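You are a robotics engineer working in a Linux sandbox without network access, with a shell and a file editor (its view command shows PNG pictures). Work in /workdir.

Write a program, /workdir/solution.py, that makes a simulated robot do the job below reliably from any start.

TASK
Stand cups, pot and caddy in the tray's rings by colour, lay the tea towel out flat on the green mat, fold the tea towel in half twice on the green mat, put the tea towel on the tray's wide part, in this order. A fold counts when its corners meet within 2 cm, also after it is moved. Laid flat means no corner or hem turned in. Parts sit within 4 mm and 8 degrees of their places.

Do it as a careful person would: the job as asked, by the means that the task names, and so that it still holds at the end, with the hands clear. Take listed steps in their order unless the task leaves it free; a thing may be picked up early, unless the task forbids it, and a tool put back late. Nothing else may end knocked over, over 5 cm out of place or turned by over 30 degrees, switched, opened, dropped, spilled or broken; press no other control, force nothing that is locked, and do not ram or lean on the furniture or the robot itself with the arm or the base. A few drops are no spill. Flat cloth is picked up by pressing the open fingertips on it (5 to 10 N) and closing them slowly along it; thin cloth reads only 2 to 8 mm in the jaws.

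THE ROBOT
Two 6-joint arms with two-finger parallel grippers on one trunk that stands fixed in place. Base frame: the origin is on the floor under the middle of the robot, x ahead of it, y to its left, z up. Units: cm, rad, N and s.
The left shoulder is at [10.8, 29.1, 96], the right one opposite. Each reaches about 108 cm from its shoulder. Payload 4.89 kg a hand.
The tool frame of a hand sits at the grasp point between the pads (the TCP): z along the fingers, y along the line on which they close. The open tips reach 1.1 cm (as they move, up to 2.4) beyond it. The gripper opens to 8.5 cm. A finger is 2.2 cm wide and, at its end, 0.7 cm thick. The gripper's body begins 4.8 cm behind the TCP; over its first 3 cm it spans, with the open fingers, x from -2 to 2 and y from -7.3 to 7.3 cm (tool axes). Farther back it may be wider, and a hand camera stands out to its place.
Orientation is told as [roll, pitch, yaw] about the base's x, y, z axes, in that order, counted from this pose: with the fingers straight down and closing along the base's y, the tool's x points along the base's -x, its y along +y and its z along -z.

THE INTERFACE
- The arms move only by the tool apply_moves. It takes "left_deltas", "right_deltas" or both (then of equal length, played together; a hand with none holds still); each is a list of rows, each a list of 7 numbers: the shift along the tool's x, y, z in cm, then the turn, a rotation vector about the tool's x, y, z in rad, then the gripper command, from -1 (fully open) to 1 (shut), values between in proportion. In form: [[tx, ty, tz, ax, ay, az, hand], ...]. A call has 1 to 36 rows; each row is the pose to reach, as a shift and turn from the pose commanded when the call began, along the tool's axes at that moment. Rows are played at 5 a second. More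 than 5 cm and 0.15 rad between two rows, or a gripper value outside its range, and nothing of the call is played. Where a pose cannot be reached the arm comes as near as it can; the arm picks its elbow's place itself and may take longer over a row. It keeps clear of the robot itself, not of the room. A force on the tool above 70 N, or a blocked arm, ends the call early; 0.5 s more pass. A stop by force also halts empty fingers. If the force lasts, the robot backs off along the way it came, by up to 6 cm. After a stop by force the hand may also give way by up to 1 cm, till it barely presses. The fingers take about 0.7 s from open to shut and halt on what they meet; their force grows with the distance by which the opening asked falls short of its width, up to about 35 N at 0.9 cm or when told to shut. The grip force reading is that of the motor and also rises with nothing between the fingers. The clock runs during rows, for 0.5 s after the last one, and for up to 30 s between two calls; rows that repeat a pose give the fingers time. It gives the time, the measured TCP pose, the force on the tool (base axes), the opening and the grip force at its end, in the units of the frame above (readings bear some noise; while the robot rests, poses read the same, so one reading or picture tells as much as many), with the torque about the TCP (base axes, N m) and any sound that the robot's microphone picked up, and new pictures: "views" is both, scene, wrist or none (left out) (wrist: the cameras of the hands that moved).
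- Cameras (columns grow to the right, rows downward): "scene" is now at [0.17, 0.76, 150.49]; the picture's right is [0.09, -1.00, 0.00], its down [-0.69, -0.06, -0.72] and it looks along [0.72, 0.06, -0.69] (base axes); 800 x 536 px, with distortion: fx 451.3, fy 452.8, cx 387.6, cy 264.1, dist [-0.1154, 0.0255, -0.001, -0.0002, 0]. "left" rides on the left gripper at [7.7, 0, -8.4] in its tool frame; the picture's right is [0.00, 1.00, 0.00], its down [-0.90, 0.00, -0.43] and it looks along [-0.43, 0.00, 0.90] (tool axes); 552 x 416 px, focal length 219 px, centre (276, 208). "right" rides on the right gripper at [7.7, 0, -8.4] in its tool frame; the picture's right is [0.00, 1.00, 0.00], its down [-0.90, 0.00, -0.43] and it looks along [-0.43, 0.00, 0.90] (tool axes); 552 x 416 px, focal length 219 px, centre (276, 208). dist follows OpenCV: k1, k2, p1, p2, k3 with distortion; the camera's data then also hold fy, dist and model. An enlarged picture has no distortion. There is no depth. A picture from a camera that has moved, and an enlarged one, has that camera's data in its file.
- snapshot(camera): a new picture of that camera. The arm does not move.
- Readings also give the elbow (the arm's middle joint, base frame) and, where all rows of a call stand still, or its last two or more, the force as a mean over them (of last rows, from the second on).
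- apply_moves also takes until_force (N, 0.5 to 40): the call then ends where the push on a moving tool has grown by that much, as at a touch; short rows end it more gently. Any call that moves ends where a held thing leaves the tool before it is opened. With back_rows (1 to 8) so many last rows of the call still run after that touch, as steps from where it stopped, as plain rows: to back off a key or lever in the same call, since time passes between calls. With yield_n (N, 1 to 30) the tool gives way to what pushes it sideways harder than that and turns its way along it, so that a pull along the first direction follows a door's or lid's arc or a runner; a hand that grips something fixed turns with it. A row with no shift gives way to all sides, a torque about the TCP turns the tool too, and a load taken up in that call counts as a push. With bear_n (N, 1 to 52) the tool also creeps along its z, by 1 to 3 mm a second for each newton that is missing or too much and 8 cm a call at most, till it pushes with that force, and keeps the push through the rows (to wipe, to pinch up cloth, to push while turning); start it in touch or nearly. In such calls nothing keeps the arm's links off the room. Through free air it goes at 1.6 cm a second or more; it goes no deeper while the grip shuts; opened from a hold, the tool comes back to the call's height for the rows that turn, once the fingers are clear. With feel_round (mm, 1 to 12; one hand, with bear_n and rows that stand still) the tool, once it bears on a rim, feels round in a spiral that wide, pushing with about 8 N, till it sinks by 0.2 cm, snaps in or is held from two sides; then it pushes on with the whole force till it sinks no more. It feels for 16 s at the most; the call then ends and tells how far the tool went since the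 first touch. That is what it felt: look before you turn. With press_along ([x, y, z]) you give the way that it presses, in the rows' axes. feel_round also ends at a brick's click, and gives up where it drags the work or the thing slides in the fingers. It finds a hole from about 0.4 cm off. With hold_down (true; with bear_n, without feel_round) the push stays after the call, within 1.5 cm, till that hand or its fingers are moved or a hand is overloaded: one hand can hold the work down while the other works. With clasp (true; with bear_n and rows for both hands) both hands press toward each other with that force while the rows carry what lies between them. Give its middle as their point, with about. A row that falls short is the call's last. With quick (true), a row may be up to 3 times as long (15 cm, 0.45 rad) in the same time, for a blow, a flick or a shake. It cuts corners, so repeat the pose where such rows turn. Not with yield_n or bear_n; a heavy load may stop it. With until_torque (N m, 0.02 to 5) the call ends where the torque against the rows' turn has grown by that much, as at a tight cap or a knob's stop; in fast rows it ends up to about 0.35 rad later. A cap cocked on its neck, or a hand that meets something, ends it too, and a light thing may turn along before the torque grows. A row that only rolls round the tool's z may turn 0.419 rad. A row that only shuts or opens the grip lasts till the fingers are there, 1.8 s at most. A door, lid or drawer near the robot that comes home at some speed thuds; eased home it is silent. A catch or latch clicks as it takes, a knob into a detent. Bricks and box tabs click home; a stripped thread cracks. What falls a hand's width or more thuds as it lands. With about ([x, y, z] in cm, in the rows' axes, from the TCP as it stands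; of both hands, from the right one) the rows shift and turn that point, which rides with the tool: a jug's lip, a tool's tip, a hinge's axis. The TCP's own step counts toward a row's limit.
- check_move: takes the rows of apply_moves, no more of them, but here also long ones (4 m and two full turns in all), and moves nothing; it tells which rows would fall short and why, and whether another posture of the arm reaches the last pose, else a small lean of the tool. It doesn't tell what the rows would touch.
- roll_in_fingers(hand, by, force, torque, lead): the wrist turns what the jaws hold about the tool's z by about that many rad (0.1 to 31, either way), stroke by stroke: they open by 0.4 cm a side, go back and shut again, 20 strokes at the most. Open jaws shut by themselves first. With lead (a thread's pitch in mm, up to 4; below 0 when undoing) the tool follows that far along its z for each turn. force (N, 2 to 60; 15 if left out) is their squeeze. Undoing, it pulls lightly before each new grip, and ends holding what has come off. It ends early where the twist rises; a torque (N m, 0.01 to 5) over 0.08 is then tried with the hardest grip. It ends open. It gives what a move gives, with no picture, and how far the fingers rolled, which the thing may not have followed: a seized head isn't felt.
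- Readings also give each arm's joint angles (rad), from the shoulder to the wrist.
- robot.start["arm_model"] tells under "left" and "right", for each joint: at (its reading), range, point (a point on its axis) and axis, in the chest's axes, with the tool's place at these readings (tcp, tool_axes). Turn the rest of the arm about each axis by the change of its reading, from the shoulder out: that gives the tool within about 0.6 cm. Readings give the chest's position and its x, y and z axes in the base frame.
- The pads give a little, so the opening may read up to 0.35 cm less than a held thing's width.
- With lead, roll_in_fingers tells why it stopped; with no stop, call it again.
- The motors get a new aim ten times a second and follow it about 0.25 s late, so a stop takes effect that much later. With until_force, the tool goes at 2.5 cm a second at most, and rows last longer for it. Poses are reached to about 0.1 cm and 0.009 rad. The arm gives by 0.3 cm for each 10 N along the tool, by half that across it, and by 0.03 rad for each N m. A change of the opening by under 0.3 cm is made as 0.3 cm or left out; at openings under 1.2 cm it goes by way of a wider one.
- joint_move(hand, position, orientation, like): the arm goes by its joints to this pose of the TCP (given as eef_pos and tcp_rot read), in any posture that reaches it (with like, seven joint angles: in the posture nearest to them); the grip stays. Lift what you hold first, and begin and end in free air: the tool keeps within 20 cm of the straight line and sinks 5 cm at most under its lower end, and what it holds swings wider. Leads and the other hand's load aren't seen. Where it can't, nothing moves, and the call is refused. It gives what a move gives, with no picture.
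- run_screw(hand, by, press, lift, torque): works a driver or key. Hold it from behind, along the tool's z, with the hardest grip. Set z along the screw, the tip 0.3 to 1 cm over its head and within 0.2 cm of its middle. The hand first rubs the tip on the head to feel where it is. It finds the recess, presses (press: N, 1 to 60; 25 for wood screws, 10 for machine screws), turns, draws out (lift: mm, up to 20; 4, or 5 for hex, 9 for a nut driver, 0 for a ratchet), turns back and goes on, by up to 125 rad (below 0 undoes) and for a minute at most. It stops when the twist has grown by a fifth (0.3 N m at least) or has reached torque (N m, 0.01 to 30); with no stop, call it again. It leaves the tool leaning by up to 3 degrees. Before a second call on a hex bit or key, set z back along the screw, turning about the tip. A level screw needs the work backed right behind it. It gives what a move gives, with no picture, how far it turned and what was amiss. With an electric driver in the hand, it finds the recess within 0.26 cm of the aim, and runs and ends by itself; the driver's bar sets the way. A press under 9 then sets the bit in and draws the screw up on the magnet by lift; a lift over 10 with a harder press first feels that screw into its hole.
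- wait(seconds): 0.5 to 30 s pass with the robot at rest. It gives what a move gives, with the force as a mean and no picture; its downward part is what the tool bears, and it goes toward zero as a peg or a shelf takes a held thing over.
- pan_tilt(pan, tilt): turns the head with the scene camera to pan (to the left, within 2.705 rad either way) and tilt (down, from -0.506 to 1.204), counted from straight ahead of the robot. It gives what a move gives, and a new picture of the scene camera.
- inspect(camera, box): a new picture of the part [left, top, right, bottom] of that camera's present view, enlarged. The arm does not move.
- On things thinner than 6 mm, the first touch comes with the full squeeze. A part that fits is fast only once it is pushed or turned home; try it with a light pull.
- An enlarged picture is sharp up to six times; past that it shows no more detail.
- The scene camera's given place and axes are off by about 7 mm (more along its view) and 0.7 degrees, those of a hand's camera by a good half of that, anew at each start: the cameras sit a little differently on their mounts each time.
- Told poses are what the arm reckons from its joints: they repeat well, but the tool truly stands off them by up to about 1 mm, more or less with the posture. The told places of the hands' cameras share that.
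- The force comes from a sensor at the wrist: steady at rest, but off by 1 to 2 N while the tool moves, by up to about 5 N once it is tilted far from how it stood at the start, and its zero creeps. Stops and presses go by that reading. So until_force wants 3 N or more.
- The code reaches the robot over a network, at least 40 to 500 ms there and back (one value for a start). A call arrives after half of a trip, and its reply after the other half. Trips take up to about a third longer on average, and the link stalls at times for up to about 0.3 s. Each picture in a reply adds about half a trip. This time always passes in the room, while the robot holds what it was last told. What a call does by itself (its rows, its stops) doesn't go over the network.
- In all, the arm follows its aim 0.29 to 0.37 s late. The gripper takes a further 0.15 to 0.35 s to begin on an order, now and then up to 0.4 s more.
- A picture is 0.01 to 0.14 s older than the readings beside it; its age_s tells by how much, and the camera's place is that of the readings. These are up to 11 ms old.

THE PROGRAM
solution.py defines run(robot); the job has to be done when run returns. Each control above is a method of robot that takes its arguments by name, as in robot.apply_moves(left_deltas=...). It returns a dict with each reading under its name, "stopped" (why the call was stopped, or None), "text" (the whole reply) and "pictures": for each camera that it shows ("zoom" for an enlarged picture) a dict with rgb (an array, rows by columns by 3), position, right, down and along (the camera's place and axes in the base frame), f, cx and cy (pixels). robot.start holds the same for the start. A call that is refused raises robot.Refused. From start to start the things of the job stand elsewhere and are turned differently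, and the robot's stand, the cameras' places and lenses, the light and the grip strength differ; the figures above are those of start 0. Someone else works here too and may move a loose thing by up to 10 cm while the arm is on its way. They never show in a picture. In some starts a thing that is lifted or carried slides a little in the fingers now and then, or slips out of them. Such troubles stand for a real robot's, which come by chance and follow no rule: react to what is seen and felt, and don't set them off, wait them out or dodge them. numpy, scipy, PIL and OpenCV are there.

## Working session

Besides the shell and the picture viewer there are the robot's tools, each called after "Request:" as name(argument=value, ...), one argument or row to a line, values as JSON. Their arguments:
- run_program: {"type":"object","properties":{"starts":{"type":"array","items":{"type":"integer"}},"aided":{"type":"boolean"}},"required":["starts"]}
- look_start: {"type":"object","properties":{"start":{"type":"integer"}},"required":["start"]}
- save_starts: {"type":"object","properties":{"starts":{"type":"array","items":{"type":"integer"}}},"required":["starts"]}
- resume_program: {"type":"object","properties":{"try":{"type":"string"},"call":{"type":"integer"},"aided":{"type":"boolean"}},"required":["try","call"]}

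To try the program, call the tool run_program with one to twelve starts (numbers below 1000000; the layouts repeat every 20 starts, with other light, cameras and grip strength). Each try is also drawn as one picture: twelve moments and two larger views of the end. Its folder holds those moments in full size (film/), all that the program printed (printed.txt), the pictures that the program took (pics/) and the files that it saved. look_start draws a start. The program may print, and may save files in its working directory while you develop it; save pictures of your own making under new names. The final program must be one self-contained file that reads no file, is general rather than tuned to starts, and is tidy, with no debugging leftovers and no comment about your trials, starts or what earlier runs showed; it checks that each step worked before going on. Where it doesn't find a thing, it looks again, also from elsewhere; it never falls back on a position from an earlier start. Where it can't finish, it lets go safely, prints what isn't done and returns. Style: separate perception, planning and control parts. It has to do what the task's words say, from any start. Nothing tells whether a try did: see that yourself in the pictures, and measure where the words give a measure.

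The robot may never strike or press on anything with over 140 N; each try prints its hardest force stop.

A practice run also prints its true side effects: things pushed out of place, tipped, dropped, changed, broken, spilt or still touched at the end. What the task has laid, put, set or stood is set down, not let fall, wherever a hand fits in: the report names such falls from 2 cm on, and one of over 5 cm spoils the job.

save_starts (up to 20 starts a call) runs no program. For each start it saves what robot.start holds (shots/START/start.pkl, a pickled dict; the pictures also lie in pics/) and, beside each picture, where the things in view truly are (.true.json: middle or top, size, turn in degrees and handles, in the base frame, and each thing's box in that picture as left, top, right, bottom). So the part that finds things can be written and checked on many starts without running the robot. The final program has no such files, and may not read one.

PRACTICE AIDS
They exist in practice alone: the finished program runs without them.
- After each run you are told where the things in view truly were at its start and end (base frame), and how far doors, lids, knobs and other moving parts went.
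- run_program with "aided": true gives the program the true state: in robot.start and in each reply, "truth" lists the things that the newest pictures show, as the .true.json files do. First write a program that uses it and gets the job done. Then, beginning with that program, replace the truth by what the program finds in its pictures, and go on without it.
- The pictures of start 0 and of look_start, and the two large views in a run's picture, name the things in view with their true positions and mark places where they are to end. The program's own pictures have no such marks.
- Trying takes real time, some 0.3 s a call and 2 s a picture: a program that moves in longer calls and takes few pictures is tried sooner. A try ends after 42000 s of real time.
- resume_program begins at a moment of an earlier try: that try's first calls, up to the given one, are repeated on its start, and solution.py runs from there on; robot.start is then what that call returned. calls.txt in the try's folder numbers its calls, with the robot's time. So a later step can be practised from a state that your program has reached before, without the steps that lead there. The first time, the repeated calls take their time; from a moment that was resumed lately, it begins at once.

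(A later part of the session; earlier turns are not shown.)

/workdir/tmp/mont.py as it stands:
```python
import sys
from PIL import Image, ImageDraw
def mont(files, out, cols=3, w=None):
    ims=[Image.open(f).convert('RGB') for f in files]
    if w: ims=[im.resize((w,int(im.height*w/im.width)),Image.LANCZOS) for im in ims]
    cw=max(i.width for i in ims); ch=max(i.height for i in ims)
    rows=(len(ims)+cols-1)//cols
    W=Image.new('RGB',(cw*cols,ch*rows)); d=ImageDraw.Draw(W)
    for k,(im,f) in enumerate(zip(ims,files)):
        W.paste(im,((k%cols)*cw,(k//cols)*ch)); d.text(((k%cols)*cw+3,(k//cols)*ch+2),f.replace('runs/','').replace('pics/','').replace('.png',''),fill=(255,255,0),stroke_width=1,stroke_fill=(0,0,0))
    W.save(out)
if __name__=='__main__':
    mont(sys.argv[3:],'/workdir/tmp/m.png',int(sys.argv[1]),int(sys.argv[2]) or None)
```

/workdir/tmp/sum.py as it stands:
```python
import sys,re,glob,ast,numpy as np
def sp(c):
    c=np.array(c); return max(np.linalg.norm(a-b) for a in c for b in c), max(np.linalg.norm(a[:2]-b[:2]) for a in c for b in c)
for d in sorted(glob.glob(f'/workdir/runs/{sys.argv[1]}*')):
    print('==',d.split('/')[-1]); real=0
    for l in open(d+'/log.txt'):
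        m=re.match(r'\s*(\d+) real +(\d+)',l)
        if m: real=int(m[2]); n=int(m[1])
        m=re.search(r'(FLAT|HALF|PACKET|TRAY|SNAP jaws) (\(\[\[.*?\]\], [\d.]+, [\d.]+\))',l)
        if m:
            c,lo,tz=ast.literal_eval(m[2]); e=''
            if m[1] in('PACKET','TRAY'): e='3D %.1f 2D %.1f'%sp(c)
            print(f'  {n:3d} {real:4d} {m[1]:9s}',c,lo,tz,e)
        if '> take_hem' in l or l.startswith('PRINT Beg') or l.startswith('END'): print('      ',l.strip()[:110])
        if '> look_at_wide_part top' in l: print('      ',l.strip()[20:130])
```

```bash
cd /workdir; python3 tmp/sum.py 038 | cut -c1-200; for s in 61 62 63 64 65 66 67 68 69 71; do f=$(ls runs/038_start$s/pics/*_zoom.png | sort -V | tail -3 | tr '\n' ' '); echo $s $f; done
```

```text
== 038_start60
       END real 478
== 038_start61
  133  759 FLAT      [[57.7, -35.9, 72.1], [86.8, -35.4, 72.1], [86.8, 7.8, 72.1], [57.2, 7.1, 72.2]] 0.99 73.0 
  153  893 HALF      [[55.4, -19.4, 72.2], [84.5, -19.5, 72.4], [85.4, -19.3, 72.5], [55.7, -19.2, 72.1]] 0.51 73.1 
       > take_hem (True, [0.24, 0.24])
  163  956 SNAP jaws [[45.1, -10.5, 75.7], [73.7, -11.9, 72.5], [74.6, -11.8, 72.6], [45.8, -10.5, 75.1]] 0.5 75.7 
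  174 1051 PACKET    [[71.7, -11.2, 72.8], [70.5, -12.1, 72.2], [71.3, -11.9, 72.2], [70.7, -11.5, 72.8]] 0.27 74.3 3D 1.6 2D 1.5
       > take_hem (True, [0.31])
  189 1172 SNAP jaws [[66.0, 6.5, 72.8], [66.9, 5.3, 72.3], [66.8, 6.1, 72.3], [66.2, 5.5, 72.8]] 0.25 75.6 
  198 1407 TRAY      [[99.8, 24.7, 73.4], [99.3, 24.6, 72.8], [99.1, 24.3, 72.7], [98.4, 24.3, 73.3]] 0.26 74.6 3D 1.5 2D 1.5
       top11 area 330 [92.64 35.43] d[15.41 14.26] b[21.7  22.19] skew 0.0 dir 87 mf 0.1 lack [0.4 0.4 0.  0.3] SPREA
       END real 1429
== 038_start62
  170  982 FLAT      [[62.5, -38.5, 72.1], [91.8, -36.7, 72.1], [89.9, 6.3, 72.1], [61.2, 4.1, 74.2]] 1.0 74.2 
  190 1121 HALF      [[60.3, -30.4, 72.1], [89.6, -30.2, 72.1], [90.3, -29.5, 72.3], [61.0, -30.2, 72.1]] 0.51 73.4 
       > take_hem (True, [0.24, 0.27])
  200 1239 SNAP jaws [[50.0, -11.0, 75.9], [78.6, -11.7, 72.1], [79.3, -11.2, 72.4], [50.7, -10.8, 75.3]] 0.49 75.9 
  211 1404 PACKET    [[74.2, -11.9, 72.8], [73.2, -12.2, 72.1], [73.9, -11.6, 72.1], [73.6, -11.5, 73.7]] 0.26 74.4 3D 1.8 2D 1.0
       > take_hem (True, [0.31])
  226 1530 SNAP jaws [[71.3, 6.5, 72.8], [71.6, 5.5, 72.1], [71.0, 6.2, 72.1], [70.8, 5.8, 73.7]] 0.25 75.6 
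  235 1680 TRAY      [[105.3, 26.9, 73.4], [105.0, 26.9, 72.8], [104.9, 27.2, 72.7], [103.8, 26.7, 74.7]] 0.26 74.7 3D 2.3 2D 1.5
       top13 area 331 [97.98 37.53] d[15.27 14.36] b[22.07 21.92] skew 0.1 dir 88 mf 0.3 lack [ 0.4  0.4 -0.1  0.3] S
       END real 1695
== 038_start63
  233 1503 FLAT      [[86.0, -37.1, 72.1], [57.0, -36.5, 73.6], [57.3, 6.6, 72.8], [86.6, 6.1, 72.3]] 0.99 73.6 
  253 1636 HALF      [[85.1, -19.4, 72.8], [56.2, -19.1, 73.9], [55.6, -19.5, 72.1], [84.9, -19.0, 72.1]] 0.52 73.9 
       PRINT Beginning anew with the towel: stopped in row 3 (right hand): the held thing left the tool; the commande
  390 2753 FLAT      [[87.0, 6.2, 72.4], [57.6, 5.9, 72.1], [57.3, -37.1, 72.1], [87.0, -36.9, 72.2]] 0.98 72.7 
  410 2872 HALF      [[85.4, -16.4, 72.1], [56.8, -19.4, 72.1], [56.0, -19.8, 72.1], [85.5, -19.1, 73.0]] 0.51 73.3 
       PRINT Beginning anew with the towel: stopped in row 4 (right hand): the held thing left the tool; the commande
  597 4128 FLAT      [[85.0, 7.1, 72.4], [56.1, 5.7, 72.8], [56.4, -37.0, 72.1], [85.8, -36.4, 72.7]] 1.0 72.9 
  617 4272 HALF      [[85.4, -19.0, 72.1], [56.4, -19.0, 72.1], [55.6, -19.8, 72.5], [85.1, -18.8, 72.9]] 0.51 73.6 
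       > take_hem (True, [0.23, 0.29])
  628 4385 SNAP jaws [[73.9, -12.2, 72.1], [45.8, -11.0, 75.0], [44.8, -11.2, 75.9], [73.4, -12.1, 72.9]] 0.5 75.9 
  639 4564 PACKET    [[70.8, -12.4, 72.1], [69.9, -11.6, 73.3], [71.0, -11.9, 72.7], [70.3, -12.4, 72.6]] 0.27 74.4 3D 1.7 2D 1.2
       > take_hem (True, [0.36])
  654 4708 SNAP jaws [[66.6, 5.6, 72.1], [65.6, 4.8, 73.3], [66.0, 5.9, 72.9], [66.5, 5.2, 72.8]] 0.26 75.6 
  662 4929 TRAY      [[98.3, 45.5, 72.7], [100.7, 45.5, 74.5], [100.7, 47.3, 73.2], [101.3, 46.2, 73.5]] 0.26 74.9 3D 3.2 2D 3.1
       top59 area 334 [90.18 39.64] d[22.36 22.55] b[15.65 13.76] skew 0.0 dir 88 mf 0.3 lack [0.1 0.2 0.9 0.2] SPREA
       END real 4952
== 038_start64
  168 1009 FLAT      [[64.7, -40.3, 72.1], [93.9, -39.7, 72.1], [93.7, 3.3, 72.1], [64.1, 3.0, 72.1]] 0.99 72.6 
  188 1186 HALF      [[65.0, -35.5, 72.3], [94.3, -35.5, 72.2], [95.2, -35.3, 72.1], [65.6, -35.3, 72.1]] 0.51 73.1 
       > take_hem (True, [0.24, 0.24])
  199 1339 SNAP jaws [[55.2, -11.1, 75.8], [83.7, -11.5, 72.2], [84.6, -11.3, 72.1], [55.8, -11.2, 75.2]] 0.49 75.9 
  210 1514 PACKET    [[78.6, -11.7, 72.7], [78.4, -11.6, 72.2], [79.1, -11.4, 72.1], [77.3, -11.9, 72.9]] 0.27 74.0 3D 2.0 2D 1.9
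       > take_hem (True, [0.31])
  225 1597 SNAP jaws [[76.7, 5.8, 72.7], [76.6, 5.7, 72.2], [76.5, 6.4, 72.1], [76.7, 4.6, 72.9]] 0.25 75.4 
  233 1748 TRAY      [[106.6, 47.2, 73.1], [106.4, 46.8, 72.7], [105.2, 46.8, 72.7], [107.2, 45.5, 73.3]] 0.26 75.4 3D 2.5 2D 2.4
       top14 area 332 [96.84 38.55] d[22.14 21.84] b[15.77 14.07] skew 0.5 dir 95 mf 0.4 lack [0.2 0.5 0.5 0.3] SPREA
       END real 1767
== 038_start65
  215  989 FLAT      [[62.6, -41.1, 72.1], [91.8, -40.9, 72.1], [91.9, 2.6, 72.1], [62.2, 1.8, 72.2]] 0.99 72.8 
  235 1146 HALF      [[60.9, -30.6, 72.5], [90.0, -30.3, 72.2], [90.4, -30.2, 72.1], [60.6, -30.0, 72.1]] 0.5 73.1 
       > take_hem (True, [0.25, 0.28])
  246 1285 SNAP jaws [[50.4, -16.3, 75.6], [78.8, -16.9, 72.2], [79.2, -16.8, 72.1], [50.3, -15.9, 75.6]] 0.49 75.6 
  257 1452 PACKET    [[72.8, -17.1, 72.8], [73.1, -17.2, 72.2], [73.5, -17.1, 72.1], [72.8, -16.6, 72.9]] 0.26 73.7 3D 1.2 2D 0.9
       > take_hem (True, [0.33])
  273 1556 SNAP jaws [[71.3, 0.9, 72.7], [71.4, 1.2, 72.2], [71.3, 1.6, 72.1], [70.7, 0.9, 72.8]] 0.25 75.5 
  282 1707 TRAY      [[104.6, 22.4, 74.4], [104.4, 24.6, 72.8], [104.5, 23.7, 72.7], [104.0, 22.4, 74.5]] 0.26 75.3 3D 2.8 2D 2.2
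       top15 area 326 [96.42 32.35] d[15.45 13.37] b[22.28 22.17] skew 0.1 dir 97 mf 0.3 lack [0.4 0.1 0.1 0.2] SPREA
       END real 1723
== 038_start66
  225 1303 FLAT      [[91.3, 1.4, 72.1], [61.8, 1.5, 72.1], [61.7, -42.1, 72.2], [91.4, -42.0, 72.3]] 1.0 72.6 
  245 1507 HALF      [[90.3, -30.5, 72.3], [60.7, -30.8, 72.3], [60.6, -31.1, 72.5], [90.4, -30.8, 72.5]] 0.5 72.9 
       > take_hem (True, [0.24, 0.24])
  255 1586 SNAP jaws [[79.4, -16.2, 72.3], [50.6, -16.0, 75.3], [50.4, -16.2, 75.6], [79.4, -16.5, 72.5]] 0.49 75.6 
  266 1684 PACKET    [[74.1, -16.2, 72.1], [73.7, -16.5, 72.6], [74.0, -16.8, 72.4], [74.1, -16.5, 72.3]] 0.25 73.5 3D 0.7 2D 0.6
       > take_hem (True, [0.32])
  281 1773 SNAP jaws [[71.2, 1.0, 72.1], [71.3, 0.6, 72.6], [71.7, 0.9, 72.4], [71.4, 1.1, 72.3]] 0.25 75.6 
  290 1933 TRAY      [[102.3, 22.4, 72.7], [101.3, 21.0, 73.1], [102.2, 21.4, 72.9], [102.6, 22.1, 72.9]] 0.26 75.4 3D 1.8 2D 1.7
       top24 area 327 [95.25 32.41] d[14.63 14.3 ] b[22.45 21.98] skew 0.1 dir 88 mf 0.4 lack [0.4 0.6 0.3 0.5] SPREA
       END real 1951
== 038_start67
  157  912 FLAT      [[69.1, -43.5, 72.7], [98.2, -42.2, 72.1], [96.2, 1.1, 72.1], [66.8, -0.2, 72.1]] 1.0 72.8 
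  177 1015 HALF      [[60.9, -30.3, 73.0], [89.9, -30.6, 72.2], [90.3, -30.1, 72.1], [60.8, -30.3, 72.1]] 0.51 73.0 
       > take_hem (True, [0.22, 0.25])
  187 1114 SNAP jaws [[50.4, -16.3, 75.6], [78.8, -16.8, 72.2], [79.2, -16.3, 72.1], [50.5, -16.3, 75.4]] 0.49 75.7 
  198 1271 PACKET    [[73.9, -16.6, 72.5], [73.6, -16.8, 72.1], [74.0, -16.3, 72.1], [73.2, -16.8, 72.9]] 0.26 74.1 3D 1.2 2D 0.9
       > take_hem (True, [0.32])
  213 1405 SNAP jaws [[71.3, 0.9, 72.5], [71.6, 0.6, 72.2], [71.1, 1.0, 72.1], [71.3, 0.2, 72.9]] 0.26 75.5 
  222 1602 TRAY      [[105.3, 23.2, 72.7], [104.8, 25.6, 72.9], [104.5, 25.5, 72.7], [104.1, 22.8, 72.9]] 0.24 75.8 3D 2.9 2D 2.9
       top14 area 319 [97.87 33.48] d[15.57 13.47] b[22.31 21.21] skew 1.7 dir 89 mf 0.2 lack [0.5 0.6 0.9 0.3] SPREA
       END real 1620
== 038_start68
  209 1235 FLAT      [[91.2, 6.6, 72.1], [62.1, 6.6, 72.1], [61.7, -37.2, 72.1], [91.5, -36.8, 72.1]] 1.0 72.8 
  229 1399 HALF      [[90.3, -30.1, 72.1], [61.0, -30.4, 72.5], [60.4, -30.6, 72.8], [90.1, -30.4, 72.2]] 0.52 73.0 
       > take_hem (True, [0.23, 0.29])
  239 1529 SNAP jaws [[79.4, -11.4, 72.1], [50.7, -10.6, 75.2], [50.2, -10.8, 75.7], [79.0, -11.6, 72.2]] 0.49 75.7 
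  250 1638 PACKET    [[76.1, -11.0, 72.1], [75.2, -11.2, 72.6], [76.3, -11.0, 72.2], [76.0, -11.2, 72.2]] 0.26 74.1 3D 1.2 2D 1.1
       > take_hem (True, [0.32])
  265 1727 SNAP jaws [[71.6, 5.4, 72.1], [71.5, 4.5, 72.6], [71.5, 5.6, 72.3], [71.7, 5.2, 72.2]] 0.25 75.5 
  274 1882 TRAY      [[102.5, 26.3, 72.7], [102.9, 25.7, 72.7], [104.6, 26.0, 72.7], [104.4, 26.5, 72.7]] 0.26 74.5 3D 2.1 2D 2.1
       top22 area 334 [98.02 37.1 ] d[15.5  14.56] b[22.01 21.96] skew 0.3 dir 84 mf 0.2 lack [ 0.8  0.7 -0.1  0.2] S
       END real 1897
== 038_start69
  184 1135 FLAT      [[90.7, -32.1, 72.2], [61.9, -31.6, 72.1], [62.0, 11.8, 73.1], [91.2, 11.2, 72.1]] 0.98 73.3 
  204 1344 HALF      [[89.7, -30.1, 72.5], [60.6, -30.0, 72.4], [60.0, -29.9, 72.1], [89.5, -29.5, 72.3]] 0.53 73.1 
       > take_hem (True, [0.24, 0.32])
  214 1464 SNAP jaws [[79.3, -10.3, 72.5], [50.8, -10.2, 75.4], [52.9, -10.5, 73.6], [79.1, -9.8, 72.3]] 0.48 76.0 
  225 1579 PACKET    [[73.6, -10.6, 72.2], [72.0, -11.0, 73.2], [72.2, -11.4, 73.6], [73.4, -10.1, 72.1]] 0.27 74.1 3D 2.3 2D 1.8
       > take_hem (True, [0.32])
  240 1675 SNAP jaws [[71.5, 7.1, 72.2], [71.7, 5.5, 73.2], [71.9, 5.7, 73.7], [71.0, 6.9, 72.1]] 0.25 75.6 
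  249 1841 TRAY      [[103.5, 31.0, 72.8], [102.1, 30.7, 73.6], [102.2, 30.4, 74.3], [102.7, 31.8, 72.7]] 0.26 74.9 3D 2.2 2D 1.5
       top17 area 328 [96.41 41.84] d[14.73 14.52] b[22.25 21.89] skew 0.6 dir 86 mf 0.2 lack [0.7 0.  0.4 0.2] SPREA
       END real 1856
== 038_start70
       END real 240
== 038_start71
  189 1014 FLAT      [[86.4, 6.2, 72.1], [57.0, 5.7, 72.1], [57.1, -37.7, 72.1], [86.8, -37.2, 72.3]] 1.0 72.8 
  209 1180 HALF      [[85.1, -19.2, 72.2], [55.6, -19.2, 72.4], [55.2, -19.6, 72.5], [85.0, -19.4, 72.4]] 0.52 73.0 
       > take_hem (True, [0.25, 0.28])
  219 1315 SNAP jaws [[74.5, -11.6, 72.3], [46.3, -10.8, 74.8], [45.3, -10.9, 75.7], [74.2, -11.9, 72.4]] 0.5 75.7 
  230 1491 PACKET    [[71.3, -11.7, 72.3], [70.0, -11.6, 72.7], [71.3, -11.6, 72.9], [71.1, -11.8, 72.5]] 0.27 73.5 3D 1.4 2D 1.3
       > take_hem (True, [0.31])
  245 1583 SNAP jaws [[66.6, 6.3, 72.3], [66.4, 5.0, 72.6], [66.5, 6.3, 72.7], [66.8, 6.1, 72.5]] 0.25 75.3 
  254 1754 TRAY      [[101.0, 27.4, 72.7], [100.2, 26.7, 73.1], [102.6, 27.0, 73.4], [102.1, 26.9, 73.0]] 0.26 75.0 3D 2.4 2D 2.4
       top18 area 328 [94.9  37.74] d[15.67 13.82] b[21.97 21.9 ] skew 0.1 dir 90 mf 0.2 lack [0.6 0.4 0.  0.3] SPREA
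       END real 1772
61 runs/038_start61/pics/229_zoom.png runs/038_start61/pics/239_zoom.png runs/038_start61/pics/241_zoom.png
62 runs/038_start62/pics/269_zoom.png runs/038_start62/pics/279_zoom.png runs/038_start62/pics/281_zoom.png
63 runs/038_start63/pics/719_zoom.png runs/038_start63/pics/727_zoom.png runs/038_start63/pics/729_zoom.png
64 runs/038_start64/pics/269_zoom.png runs/038_start64/pics/278_zoom.png runs/038_start64/pics/280_zoom.png
65 runs/038_start65/pics/317_zoom.png runs/038_start65/pics/327_zoom.png runs/038_start65/pics/329_zoom.png
66 runs/038_start66/pics/328_zoom.png runs/038_start66/pics/338_zoom.png runs/038_start66/pics/340_zoom.png
67 runs/038_start67/pics/254_zoom.png runs/038_start67/pics/264_zoom.png runs/038_start67/pics/266_zoom.png
68 runs/038_start68/pics/312_zoom.png runs/038_start68/pics/321_zoom.png runs/038_start68/pics/324_zoom.png
69 runs/038_start69/pics/285_zoom.png runs/038_start69/pics/295_zoom.png runs/038_start69/pics/297_zoom.png
71 runs/038_start71/pics/290_zoom.png runs/038_start71/pics/300_zoom.png runs/038_start71/pics/302_zoom.png
```

```bash
cd /workdir; python3 tmp/mont.py 3 640 runs/038_start61/pics/239_zoom.png runs/038_start63/pics/727_zoom.png runs/038_start64/pics/278_zoom.png runs/038_start65/pics/327_zoom.png runs/038_start66/pics/338_zoom.png runs/038_start67/pics/264_zoom.png runs/038_start68/pics/321_zoom.png runs/038_start69/pics/295_zoom.png runs/038_start71/pics/300_zoom.png
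```

```text
(no output)
```

View /workdir/tmp/m.png

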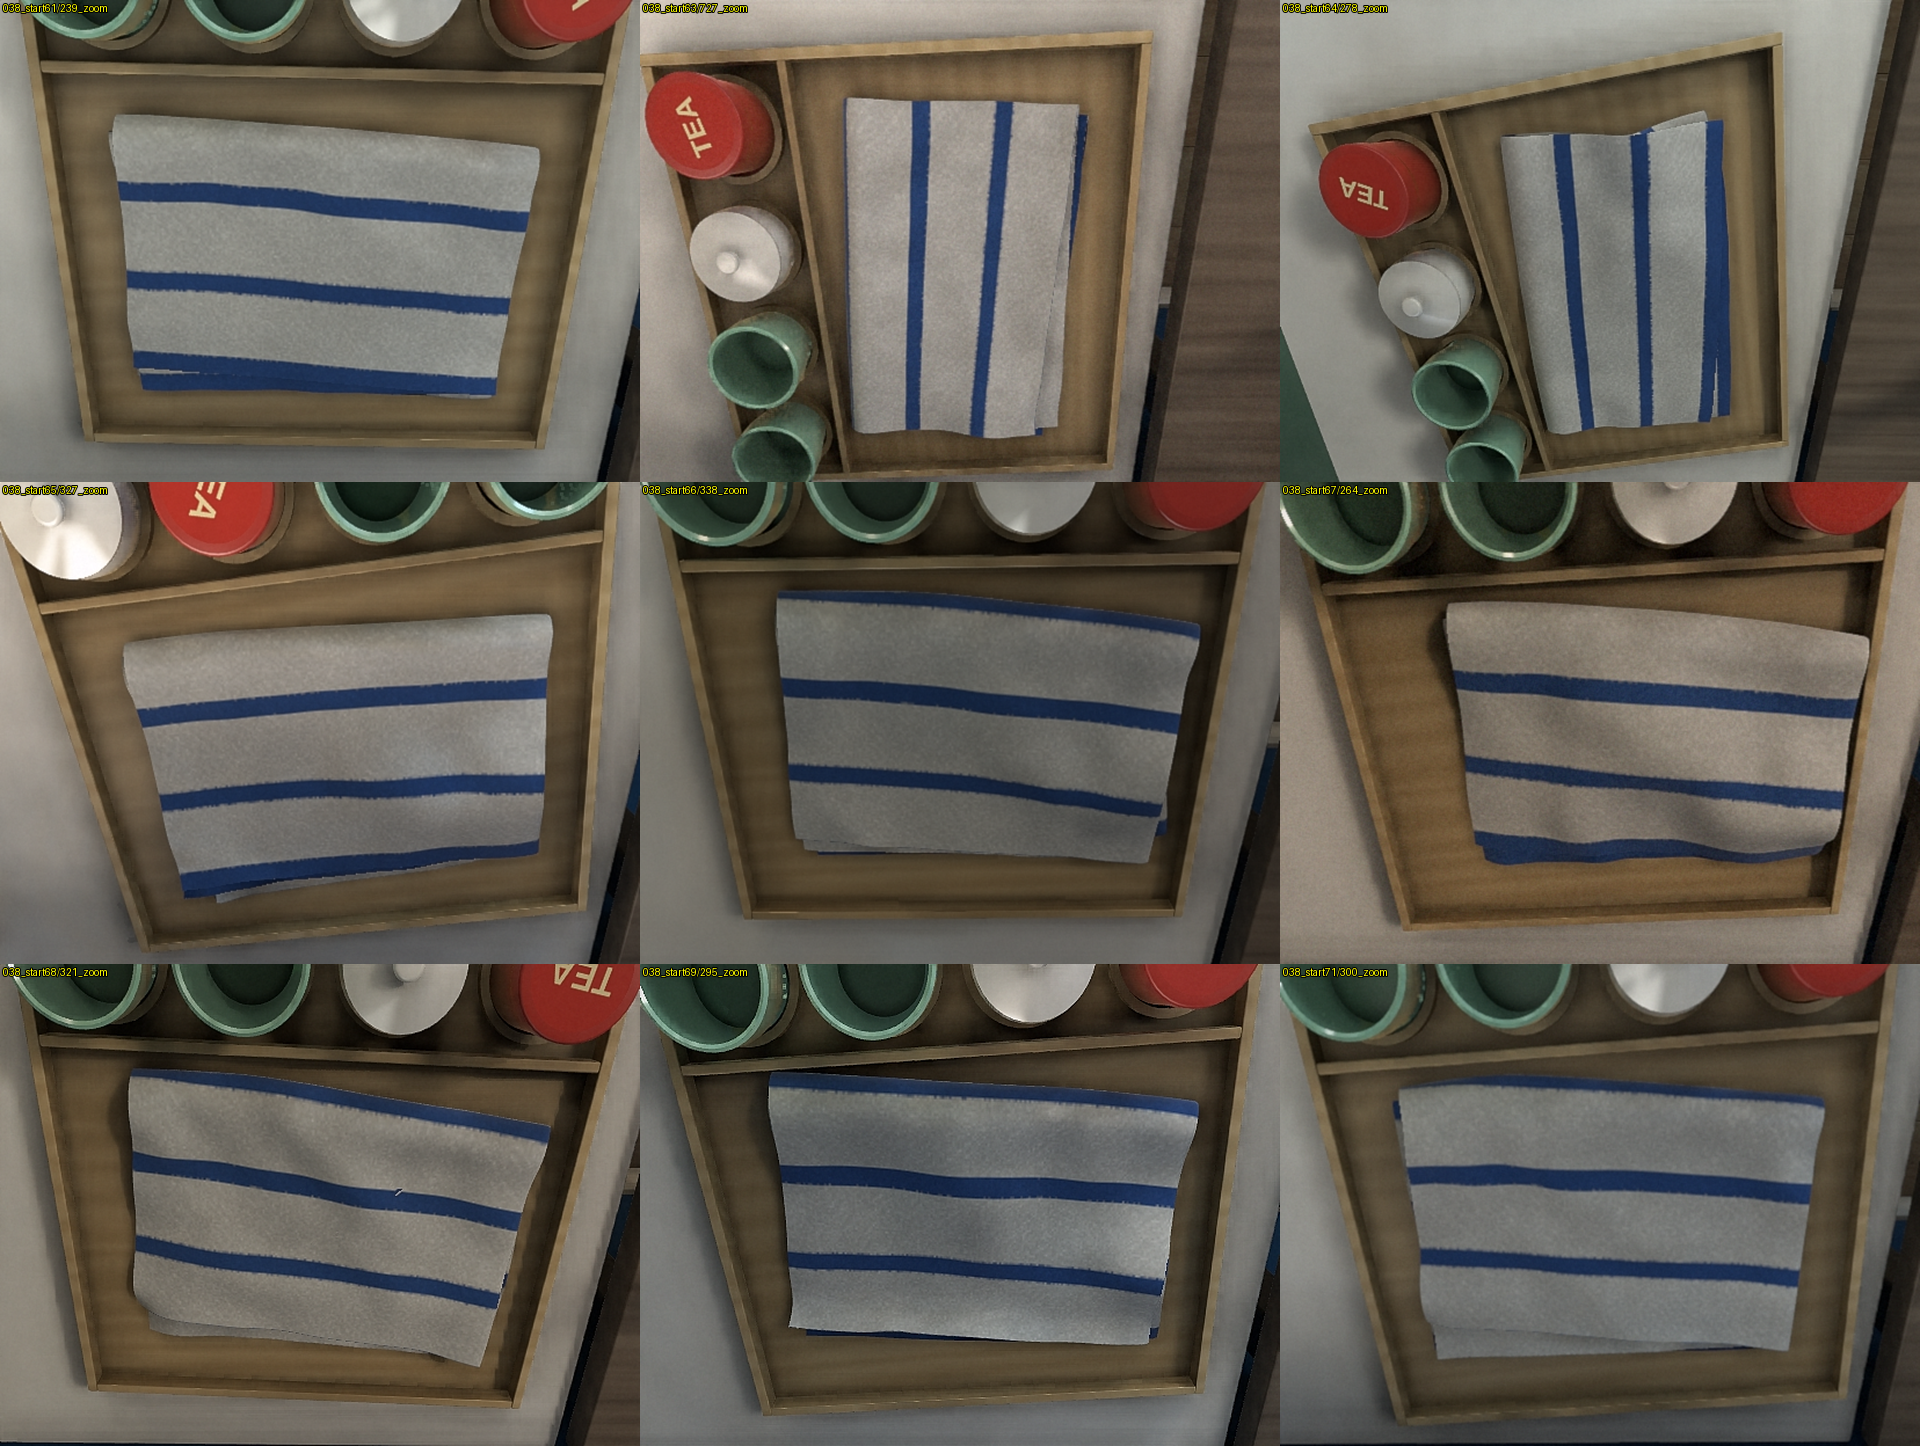

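```bash
cd /workdir; cat exp/z6.py; cat tmp/t_z6.py; cat src/45_strokes.py; cat src/40_reach.py
```

```text
RUN = int(_os.path.basename(_os.getcwd()).split('_')[0]) if 'start' in _os.getcwd() else 0
def snap(rig, tag, c=None, r=12, z=74.0, cam='scene'):
    c = tc().mean(axis=0) if c is None else c
    rig.picture(cam, at_height(c + square_of_shifts(r, 2 * r)[:, :2], z)); log('SNAP', tag, _tz(), _spread())
def side(rig, tag, target):
    """the right hand's camera looks at the left hand's load"""
    p = rig.pose('right'); rig.picture('right', target + np.array([[0, 0, 14], [0, 0, -14], [10, 10, 0], [-10, -10, 0]])); log('SNAP', tag, _tz(), _spread())
def watch_pose(rig, target, frm):
    d = unit(target[:2] - np.array(frm)); return rig.arms['right'].viewpoint(target, 42.0, angle_of(d), 1.35)
DIAG = math.atan2(TOWEL_WIDTH, TOWEL_LENGTH)
VARIANTS = {'closed edge': (math.pi, 0.0), 'open edge': (0.0, 0.0), 'closed corner': (math.pi, DIAG), 'open corner': (0.0, DIAG)}
def transfer(rig, table, ts, packet, name, hang_pitch=0.6, end_pitch=1.0, beyond=3.0):
    flip, off = VARIANTS[name]; log('VARIANT', name)
    half_len = math.hypot(TOWEL_LENGTH, TOWEL_WIDTH) / 4 if off else TOWEL_LENGTH / 4
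    over = 5.6 if off else 5.1
    rig.park(HANDS); arm = rig.arms['left']; tray = ts.tray
    middle, angle = packet.quadrangle.point(0, 0), wrap(packet.quadrangle.bearing + flip + off)
    turned = (max(middle[0] + 1.5, table.edge_x + 13.5), middle[1], 0.0); end = (table.edge_x - over + half_len, middle[1], 0.0)
    stroke = plan_stroke(arm, [*np.linspace((*middle, angle), turned, 7), end], (0.0, 0.0), math.pi / 2 * (1 if flip else -1) - off, table.z + 0.3, WIDE_OPENING)
    slide_cloth(rig, {'left': stroke}, WIDE_OPENING, table.clear_z)
    v = look_at_mat(rig, table); snap(rig, 'overhang', np.array([table.edge_x + 5, middle[1]]))
    o = v.outline; far = o[np.argmax(o[:, 0])]; log('far', far, 'want', end[0] + half_len, middle[1])
    place = tray.wide_part; way = rotated(place.along * np.sign(place.along @ (AHEAD - LEFTWARD)), off)
    grip = FaceGrip(table.z, AHEAD, middle[1], 0.0, -1)
    ok = take_hem(rig, {'left': grip}, hem_approach(table.edge_x, 5.1, 1.9, 0.33), table.clear_z)
    snap(rig, 'jaws', rig.tip('left')[:2] + (5, 0))
    held = 3.3; hang = 2 * half_len - held - 0.8
    carry_cloth(rig, grip_paths({'left': grip}, [(table.edge_x + x, h, p, 0.0) for x, h, p in ((-1.0, 8.0, 0.7), (6.0, hang, hang_pitch), (12.0, hang + 9.0, hang_pitch))]), 2.0)
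    g = FaceGrip(table.z, way, place.centre @ left_of(way), 0.0, -1); mid = place.centre @ way
    last = mid - half_len + held; start = mid + half_len + beyond - 1.0
    while g.pose(start, hang, hang_pitch, 0.0).place_of(SHUT_TIP)[0] > table.mat.centre[0] + 23.0: start -= 0.25
    log('start beyond tail', start - mid - half_len)
    carry_cloth(rig, grip_paths({'left': g}, [(mid, hang + 9.0, hang_pitch, 0.0)]), 2.0)
    tgt = at_height(place.centre, table.z + 12)
    rig.go('right', watch_pose(rig, tgt, (80, -30))); side(rig, 'hang', tgt + 6 * UP)
    floor = 0.6
    st = [(start, hang + 4.0, hang_pitch), (start, hang + floor + 1.2, hang_pitch), (start - 7.0, hang + floor - 1.2, hang_pitch)]
    st2 = [(last + 0.35 * (start - last), 0.62 * hang, (hang_pitch + end_pitch) / 2)]
    st3 = [(last + 1.5, 5.0, end_pitch), (last, 1.8, end_pitch)]
    for part, pace in ((st[:2], 2.0), (st[2:], 1.5), (st2, 1.5), (st3, 1.2)):
        carry_cloth(rig, grip_paths({'left': g}, [(*s, 0.0) for s in part]), pace); side(rig, 'lay', tgt - 3 * UP)
    work_jaws(rig, {'left': g}, [*((last, 1.8, end_pitch, op) for op in (1.3, 1.3, 1.3, 1.8, 2.4, 2.4)), *np.linspace((last, 1.8, end_pitch, 2.4), (last - held - 0.3, 2.0, end_pitch, 2.4), 9)[1:]])
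    rig.rise(['left'], table.clear_z); side(rig, 'laid', tgt - 8 * UP)
    rig.park(['right']); look_at_wide_part(rig, tray)
PLAN = {37: 'closed edge', 38: 'open corner', 39: 'closed corner', 40: 'open edge'}
def run(robot):
    rig, table, st = _restore(robot, '026_start37'); ts = _unpack(st['tea_set'])
    rig.rise(HANDS, 85)
    try:
        packet = look_at_mat(rig, table)
        if packet.area > 450: packet = fold_second(rig, table, packet)
        transfer(rig, table, ts, packet, PLAN[RUN])
    except Trouble as t: log('TROUBLE', t); snap(rig, 'trouble', rig.tip('left')[:2])
src=open('/workdir/tmp/dry.py').read().split('for L in (map')[0]; exec(src)
import os as _os
log=print; _tz=_spread=lambda:''
exec(open('/workdir/exp/z6.py').read().split('def run(')[0])
snap=side=lambda *a,**k:None
L=17
st=pickle.load(open(f'/workdir/shots/{L}/start.pkl','rb')); T={t['name']:t for f in glob.glob(f'/workdir/shots/{L}/pics/*scene*.true.json') for t in json.load(open(f))['things']}
mat=[t for n,t in T.items() if 'mat' in n][0]; tr=T['tea tray']
table=Table(72.0,Rectangle(np.array(mat['top'][:2]),LEFTWARD,54,52),mat['top'][0]-29); tray=Tray(np.array(tr['centre'][:2]),math.radians(tr['yaw']),72.0)
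ts=TeaSet(tray,[CUP,CUP,POT,CADDY],[],np.zeros((0,2))); ts.things=[Thing(k,tray.seat(i)) for i,k in enumerate(ts.kinds)]
OB=ts.obstacles_for(None)
look_at_wide_part=lambda *a:0
for name in VARIANTS:
    f=Fake(st); rig=Rig(f); NOW[0]=Rectangle(np.array([66,-11.]),LEFTWARD,21.7,14.3); pk=look_at_mat(rig,table); f.report('')
    transfer(rig,table,ts,pk,name); print(f.report(name))
print(watch_pose(rig,at_height(tray.wide_part.centre,84),(80,-30)))


# ======================================================================================
# Planning: strokes of open fingertips that slide and smooth the towel
# ======================================================================================

OVERHANG, PACKET_OVERHANG = 4.9, 5.1


def plan_stroke(arm, stations, offset, yaw, z, opening):
    """Poses of a hand that rides on cloth, at an offset and a yaw in the cloth's own axes.

    Stations tell where these axes are to be in turn: as x, y and angle.
    """
    for lean in LEANS:
        poses = [fingertips_on(station[:2] + rotated(offset, station[2]), z, yaw + station[2], lean,
                               opening) for station in np.array(stations)]
        if all(can_set_down(arm, pose) for pose in poses):
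            return poses
    raise Trouble("a place on the towel is out of reach")


def plan_shift(arm, spot, shift, z):
    return plan_stroke(arm, [(0.0, 0.0, 0.0), (*shift, 0.0)], spot, 0.0, z, PINCH_OPENING)


def plan_slide(arms, towel, way, goal_x, z):
    """Strokes that slide the towel by its leading corners: to goal_x, but at least so far that
    a trailing hem that is turned under rolls out."""
    inside = towel.top.grid[towel.depth > 2.7]
    spots = {hand: inside[np.argmax(inside @ (way + SIDE[hand] * LEFTWARD))] for hand in HANDS}
    if spots["left"][1] - spots["right"][1] < 20:
        raise Trouble("the towel offers no two corners to slide it by")
    wanted = np.array([(goal_x - spot[0]) * way[0] - 2.7 for spot in spots.values()])
    shifts = np.clip(wanted.mean(), 6.5, 13.0) + np.clip(wanted - wanted.mean(), -2.0, 2.0)
    return {hand: plan_shift(arms[hand], spots[hand], shift * way, z)
            for hand, shift in zip(HANDS, shifts)}


def plan_squaring(arms, outline, z):
    """Strokes that draw the ends of a skewed towel's shorter diagonal apart."""
    ends = outline.diagonals[0]
    way = unit(ends[0] - ends[1])
    return {hand: plan_shift(arms[hand], end - SIDE[hand] * 5.0 * way,
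                             SIDE[hand] * (outline.skew / 4 + 0.3) * way, z)
            for hand, end in zip(HANDS, ends)}


def plan_quarter_turn(arms, outline, goal, z):
    """Strokes that turn the spread towel counterclockwise and bring its middle to a goal."""
    stations = np.linspace((*outline.point(0, 0), outline.bearing), (*goal, math.pi), 9)
    return {hand: plan_stroke(arms[hand], stations, 12.0 * side * AHEAD, -math.pi, z, PINCH_OPENING)
            for hand, side in SIDE.items()}


def plan_overhang(arms, outline, edge_x, middle_y, z):
    """Strokes that square the towel to the table's edge and slide its near hem straight over it.

    They go by the far hem, since the near one may be out of sight.
    """
    start = np.array([*outline.point(1, 0), outline.heading])
    end = np.array([edge_x - OVERHANG + TOWEL_WIDTH, middle_y, 0.0])
    run_in = np.clip(start[0] - end[0], 0.0, OVERHANG + 0.3)
    stations = [*np.linspace(start, end + (run_in, 0.0, 0.0), 3), end]
    back, aside = TOWEL_WIDTH - OVERHANG - 0.8 - WIDE_OPENING / 2, outline.breadths[0] / 2 - 1.8
    return {hand: plan_stroke(arms[hand], stations, (-back, side * aside), -side * math.pi / 2, z,
                              WIDE_OPENING) for hand, side in SIDE.items()}


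def plan_packet_overhang(arm, middle, angle, edge_x, z):
    """A stroke that turns the packet's open end ahead and slides its closed end over the edge."""
    turned = (middle[0] + abs(angle), middle[1], 0.0)
    end = (edge_x - PACKET_OVERHANG + TOWEL_LENGTH / 4 - 0.2 * abs(angle), middle[1], 0.0)
    stations = [*np.linspace((*middle, angle), turned, 7), end]
    return plan_stroke(arm, stations, (0.0, 0.0), math.pi / 2, z, WIDE_OPENING)


def plan_scoop(arm, corner, z):
    """Poses that take a fingertip out over a corner and down on it. A flap that stands up there
    or lies on top is lifted over its fold and laid down."""
    flap = max(corner.lack, 1.2)
    insets, heights = np.array([(2 * flap + 0.6, 0.0), (2 * flap - 0.4, 0.2),
                                (flap - 0.3, 0.7 * flap), (0.0, 0.5 * flap), (0.0, -0.1)]).T
    stations = at_height(corner.place + (insets[:, None] - PINCH_OPENING / 2) * corner.inward, 0.0)
    yaw = wrap(2 * angle_of(left_of(corner.inward))) / 2
    poses = plan_stroke(arm, stations, (0.0, 0.0), yaw, z, PINCH_OPENING)
    return [pose.shifted(height * UP) for pose, height in zip(poses, heights)]


# ======================================================================================
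# Planning: what the arms reach, and the hand's shape
# ======================================================================================

HANDS = ("left", "right")
CAMERA_PLACE = np.array([7.7, 0.0, -8.4])
CAMERA_AXES = np.array([[0.0, 1.0, 0.0], [-0.903, 0.0, -0.43], [-0.43, 0.0, 0.903]])
CAMERA_AIM = np.array([-0.243, 0.0, 0.97])
FINGER_HALF_WIDTH, FINGER_THICKNESS = 1.1, 0.75
NEAREST_TIP_X = 46.0  # any nearer, and a hand that points ahead has its wrist at the trunk


class Trouble(Exception):
    """A step cannot go on as it was planned."""


class Arm:
    """Which poses one arm can take, from the robot's description of its joints."""

    def __init__(self, start, hand):
        model = start["arm_model"][hand]
        points, axes = np.array(model["point"], float), np.array(model["axis"], float)
        tcp, fingers = np.array(model["tcp"], float), np.array(model["tool_axes"][2], float)
        links = np.diff(points[[1, 3, 4]], axis=0)
        self.base = points[0] + start["chest position"]
        self.span = np.linalg.norm(np.cross(links, axes[1]), axis=1).sum()
        self.wrist_length = abs((points[6] - points[5]) @ axes[5])
        self.hand_length = (tcp - points[5]) @ fingers
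        self.side_offset = (tcp - self.hand_length * fingers - points[0]) @ axes[1]
        self.roll_limit = model["range"][6][1] - 0.15
        self.turns_yaw = np.array([axes[0, 2], 0, 0, 0, 0, 0, axes[6, 2]])

    def rough_yaw(self, joint_angles):
        """The hand's yaw with its whole turns, which the orientation alone doesn't tell."""
        return float(self.turns_yaw @ joint_angles)

    def outward(self, place):
        return unit(place[:2] - self.base[:2])

    def reaches(self, pose, spare=1.2):
        fingers = pose.axes[:, 2]
        wrist = pose.position - self.hand_length * fingers - self.base
        azimuth = angle_of(wrist) - math.asin(self.side_offset / max(math.hypot(*wrist[:2]), 20))
        hinge = at_height(left_of(heading(azimuth)), 0.0)
        forearm_end = wrist - self.wrist_length * unit(np.cross(fingers, hinge))
        stretch = np.linalg.norm(np.cross(forearm_end, hinge))
        return stretch < self.span - spare and abs(pose.yaw - azimuth) < self.roll_limit

    def placing(self, tool_point, place, yaw, lean=(0.0, 0.0)):
        """The pose that puts a tool point at a place, leaned outward as far as that takes."""
        for extra in np.arange(0.0, 1.2, 0.04):
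            pose = Pose.placing(tool_point, place, yaw, lean + extra * self.outward(place))
            if self.reaches(pose):
                return pose
        raise Trouble(f"{np.round(place)} is out of reach")

    def eased(self, pose):
        """The pose itself or, if it is a little too far, leaned outward about the fingertips."""
        if self.reaches(pose, 0.7):
            return pose
        return self.placing(SHUT_TIP, pose.place_of(SHUT_TIP), pose.yaw, pose.lean)

    def viewpoint(self, target, standoff, yaw=0.0, tilt=0.0):
        """A pose from which the hand's camera has the target in view, clear of the fingers."""
        return self.placing(CAMERA_PLACE + standoff * CAMERA_AIM, target, yaw, tilt * heading(yaw))


def tip_reach(opening):
    """How far the fingertips stand out beyond the TCP."""
    return math.sqrt(5.7 ** 2 - (opening / 2 - 0.5) ** 2) - 3.3


SHUT_TIP = tip_reach(0.0) * UP


def hand_shape(opening):
    """The hand as balls in tool axes: their centres and radii."""
    tip, inner = tip_reach(opening), opening / 2
    balls = [(x, side * (inner + y), tip - back, 0.0) for side in (-1, 1)
             for x in (-FINGER_HALF_WIDTH, 0.0, FINGER_HALF_WIDTH)
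             for y in (0.0, FINGER_THICKNESS) for back in (0.0, 1.2, 2.4, 3.6)]
    balls += [(x, side * (inner + y), tip - back, 0.7) for side in (-1, 1) for x in (-0.7, 0.7)
              for y, back in ((1.0, 4.4), (1.8, 5.4), (2.4, 6.8))]
    balls += [(0.0, y, -6.8, 2.0) for y in np.linspace(-inner - 1, inner + 1, 5)]
    balls += [(0.0, 0.0, z, 4.2) for z in (-11.0, -15.0, -19.0)] + [(0.0, 0.0, -24.0, 6.0)]
    balls += [(CAMERA_PLACE[0], y, CAMERA_PLACE[2] - 1.0, 2.8) for y in (-1.0, 1.0)]
    balls = np.array(balls)
    return balls[:, :3], balls[:, 3]


def path_rows(paths, pace):
    """Poses for each row along the hands' paths, evenly spaced and gentle at both ends."""
    rows = {hand: [] for hand in paths}
    legs = len(next(iter(paths.values()))) - 1
    for leg in range(legs):
        ends = {hand: path[leg:leg + 2] for hand, path in paths.items()}
        count = math.ceil(max(max(distance(a.position, b.position) / pace, a.turn_to(b) / 0.14)
                              for a, b in ends.values()) + 1e-6)
        marks = list(np.arange(1.0, count + 1))
        if count > 1:
            marks = [0.4] * (leg == 0) + marks[:-1] + [count - 0.4] * (leg == legs - 1) + marks[-1:]
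        for hand, (a, b) in ends.items():
            rows[hand] += [a.toward(b, mark / count) for mark in marks]
    return rows
```

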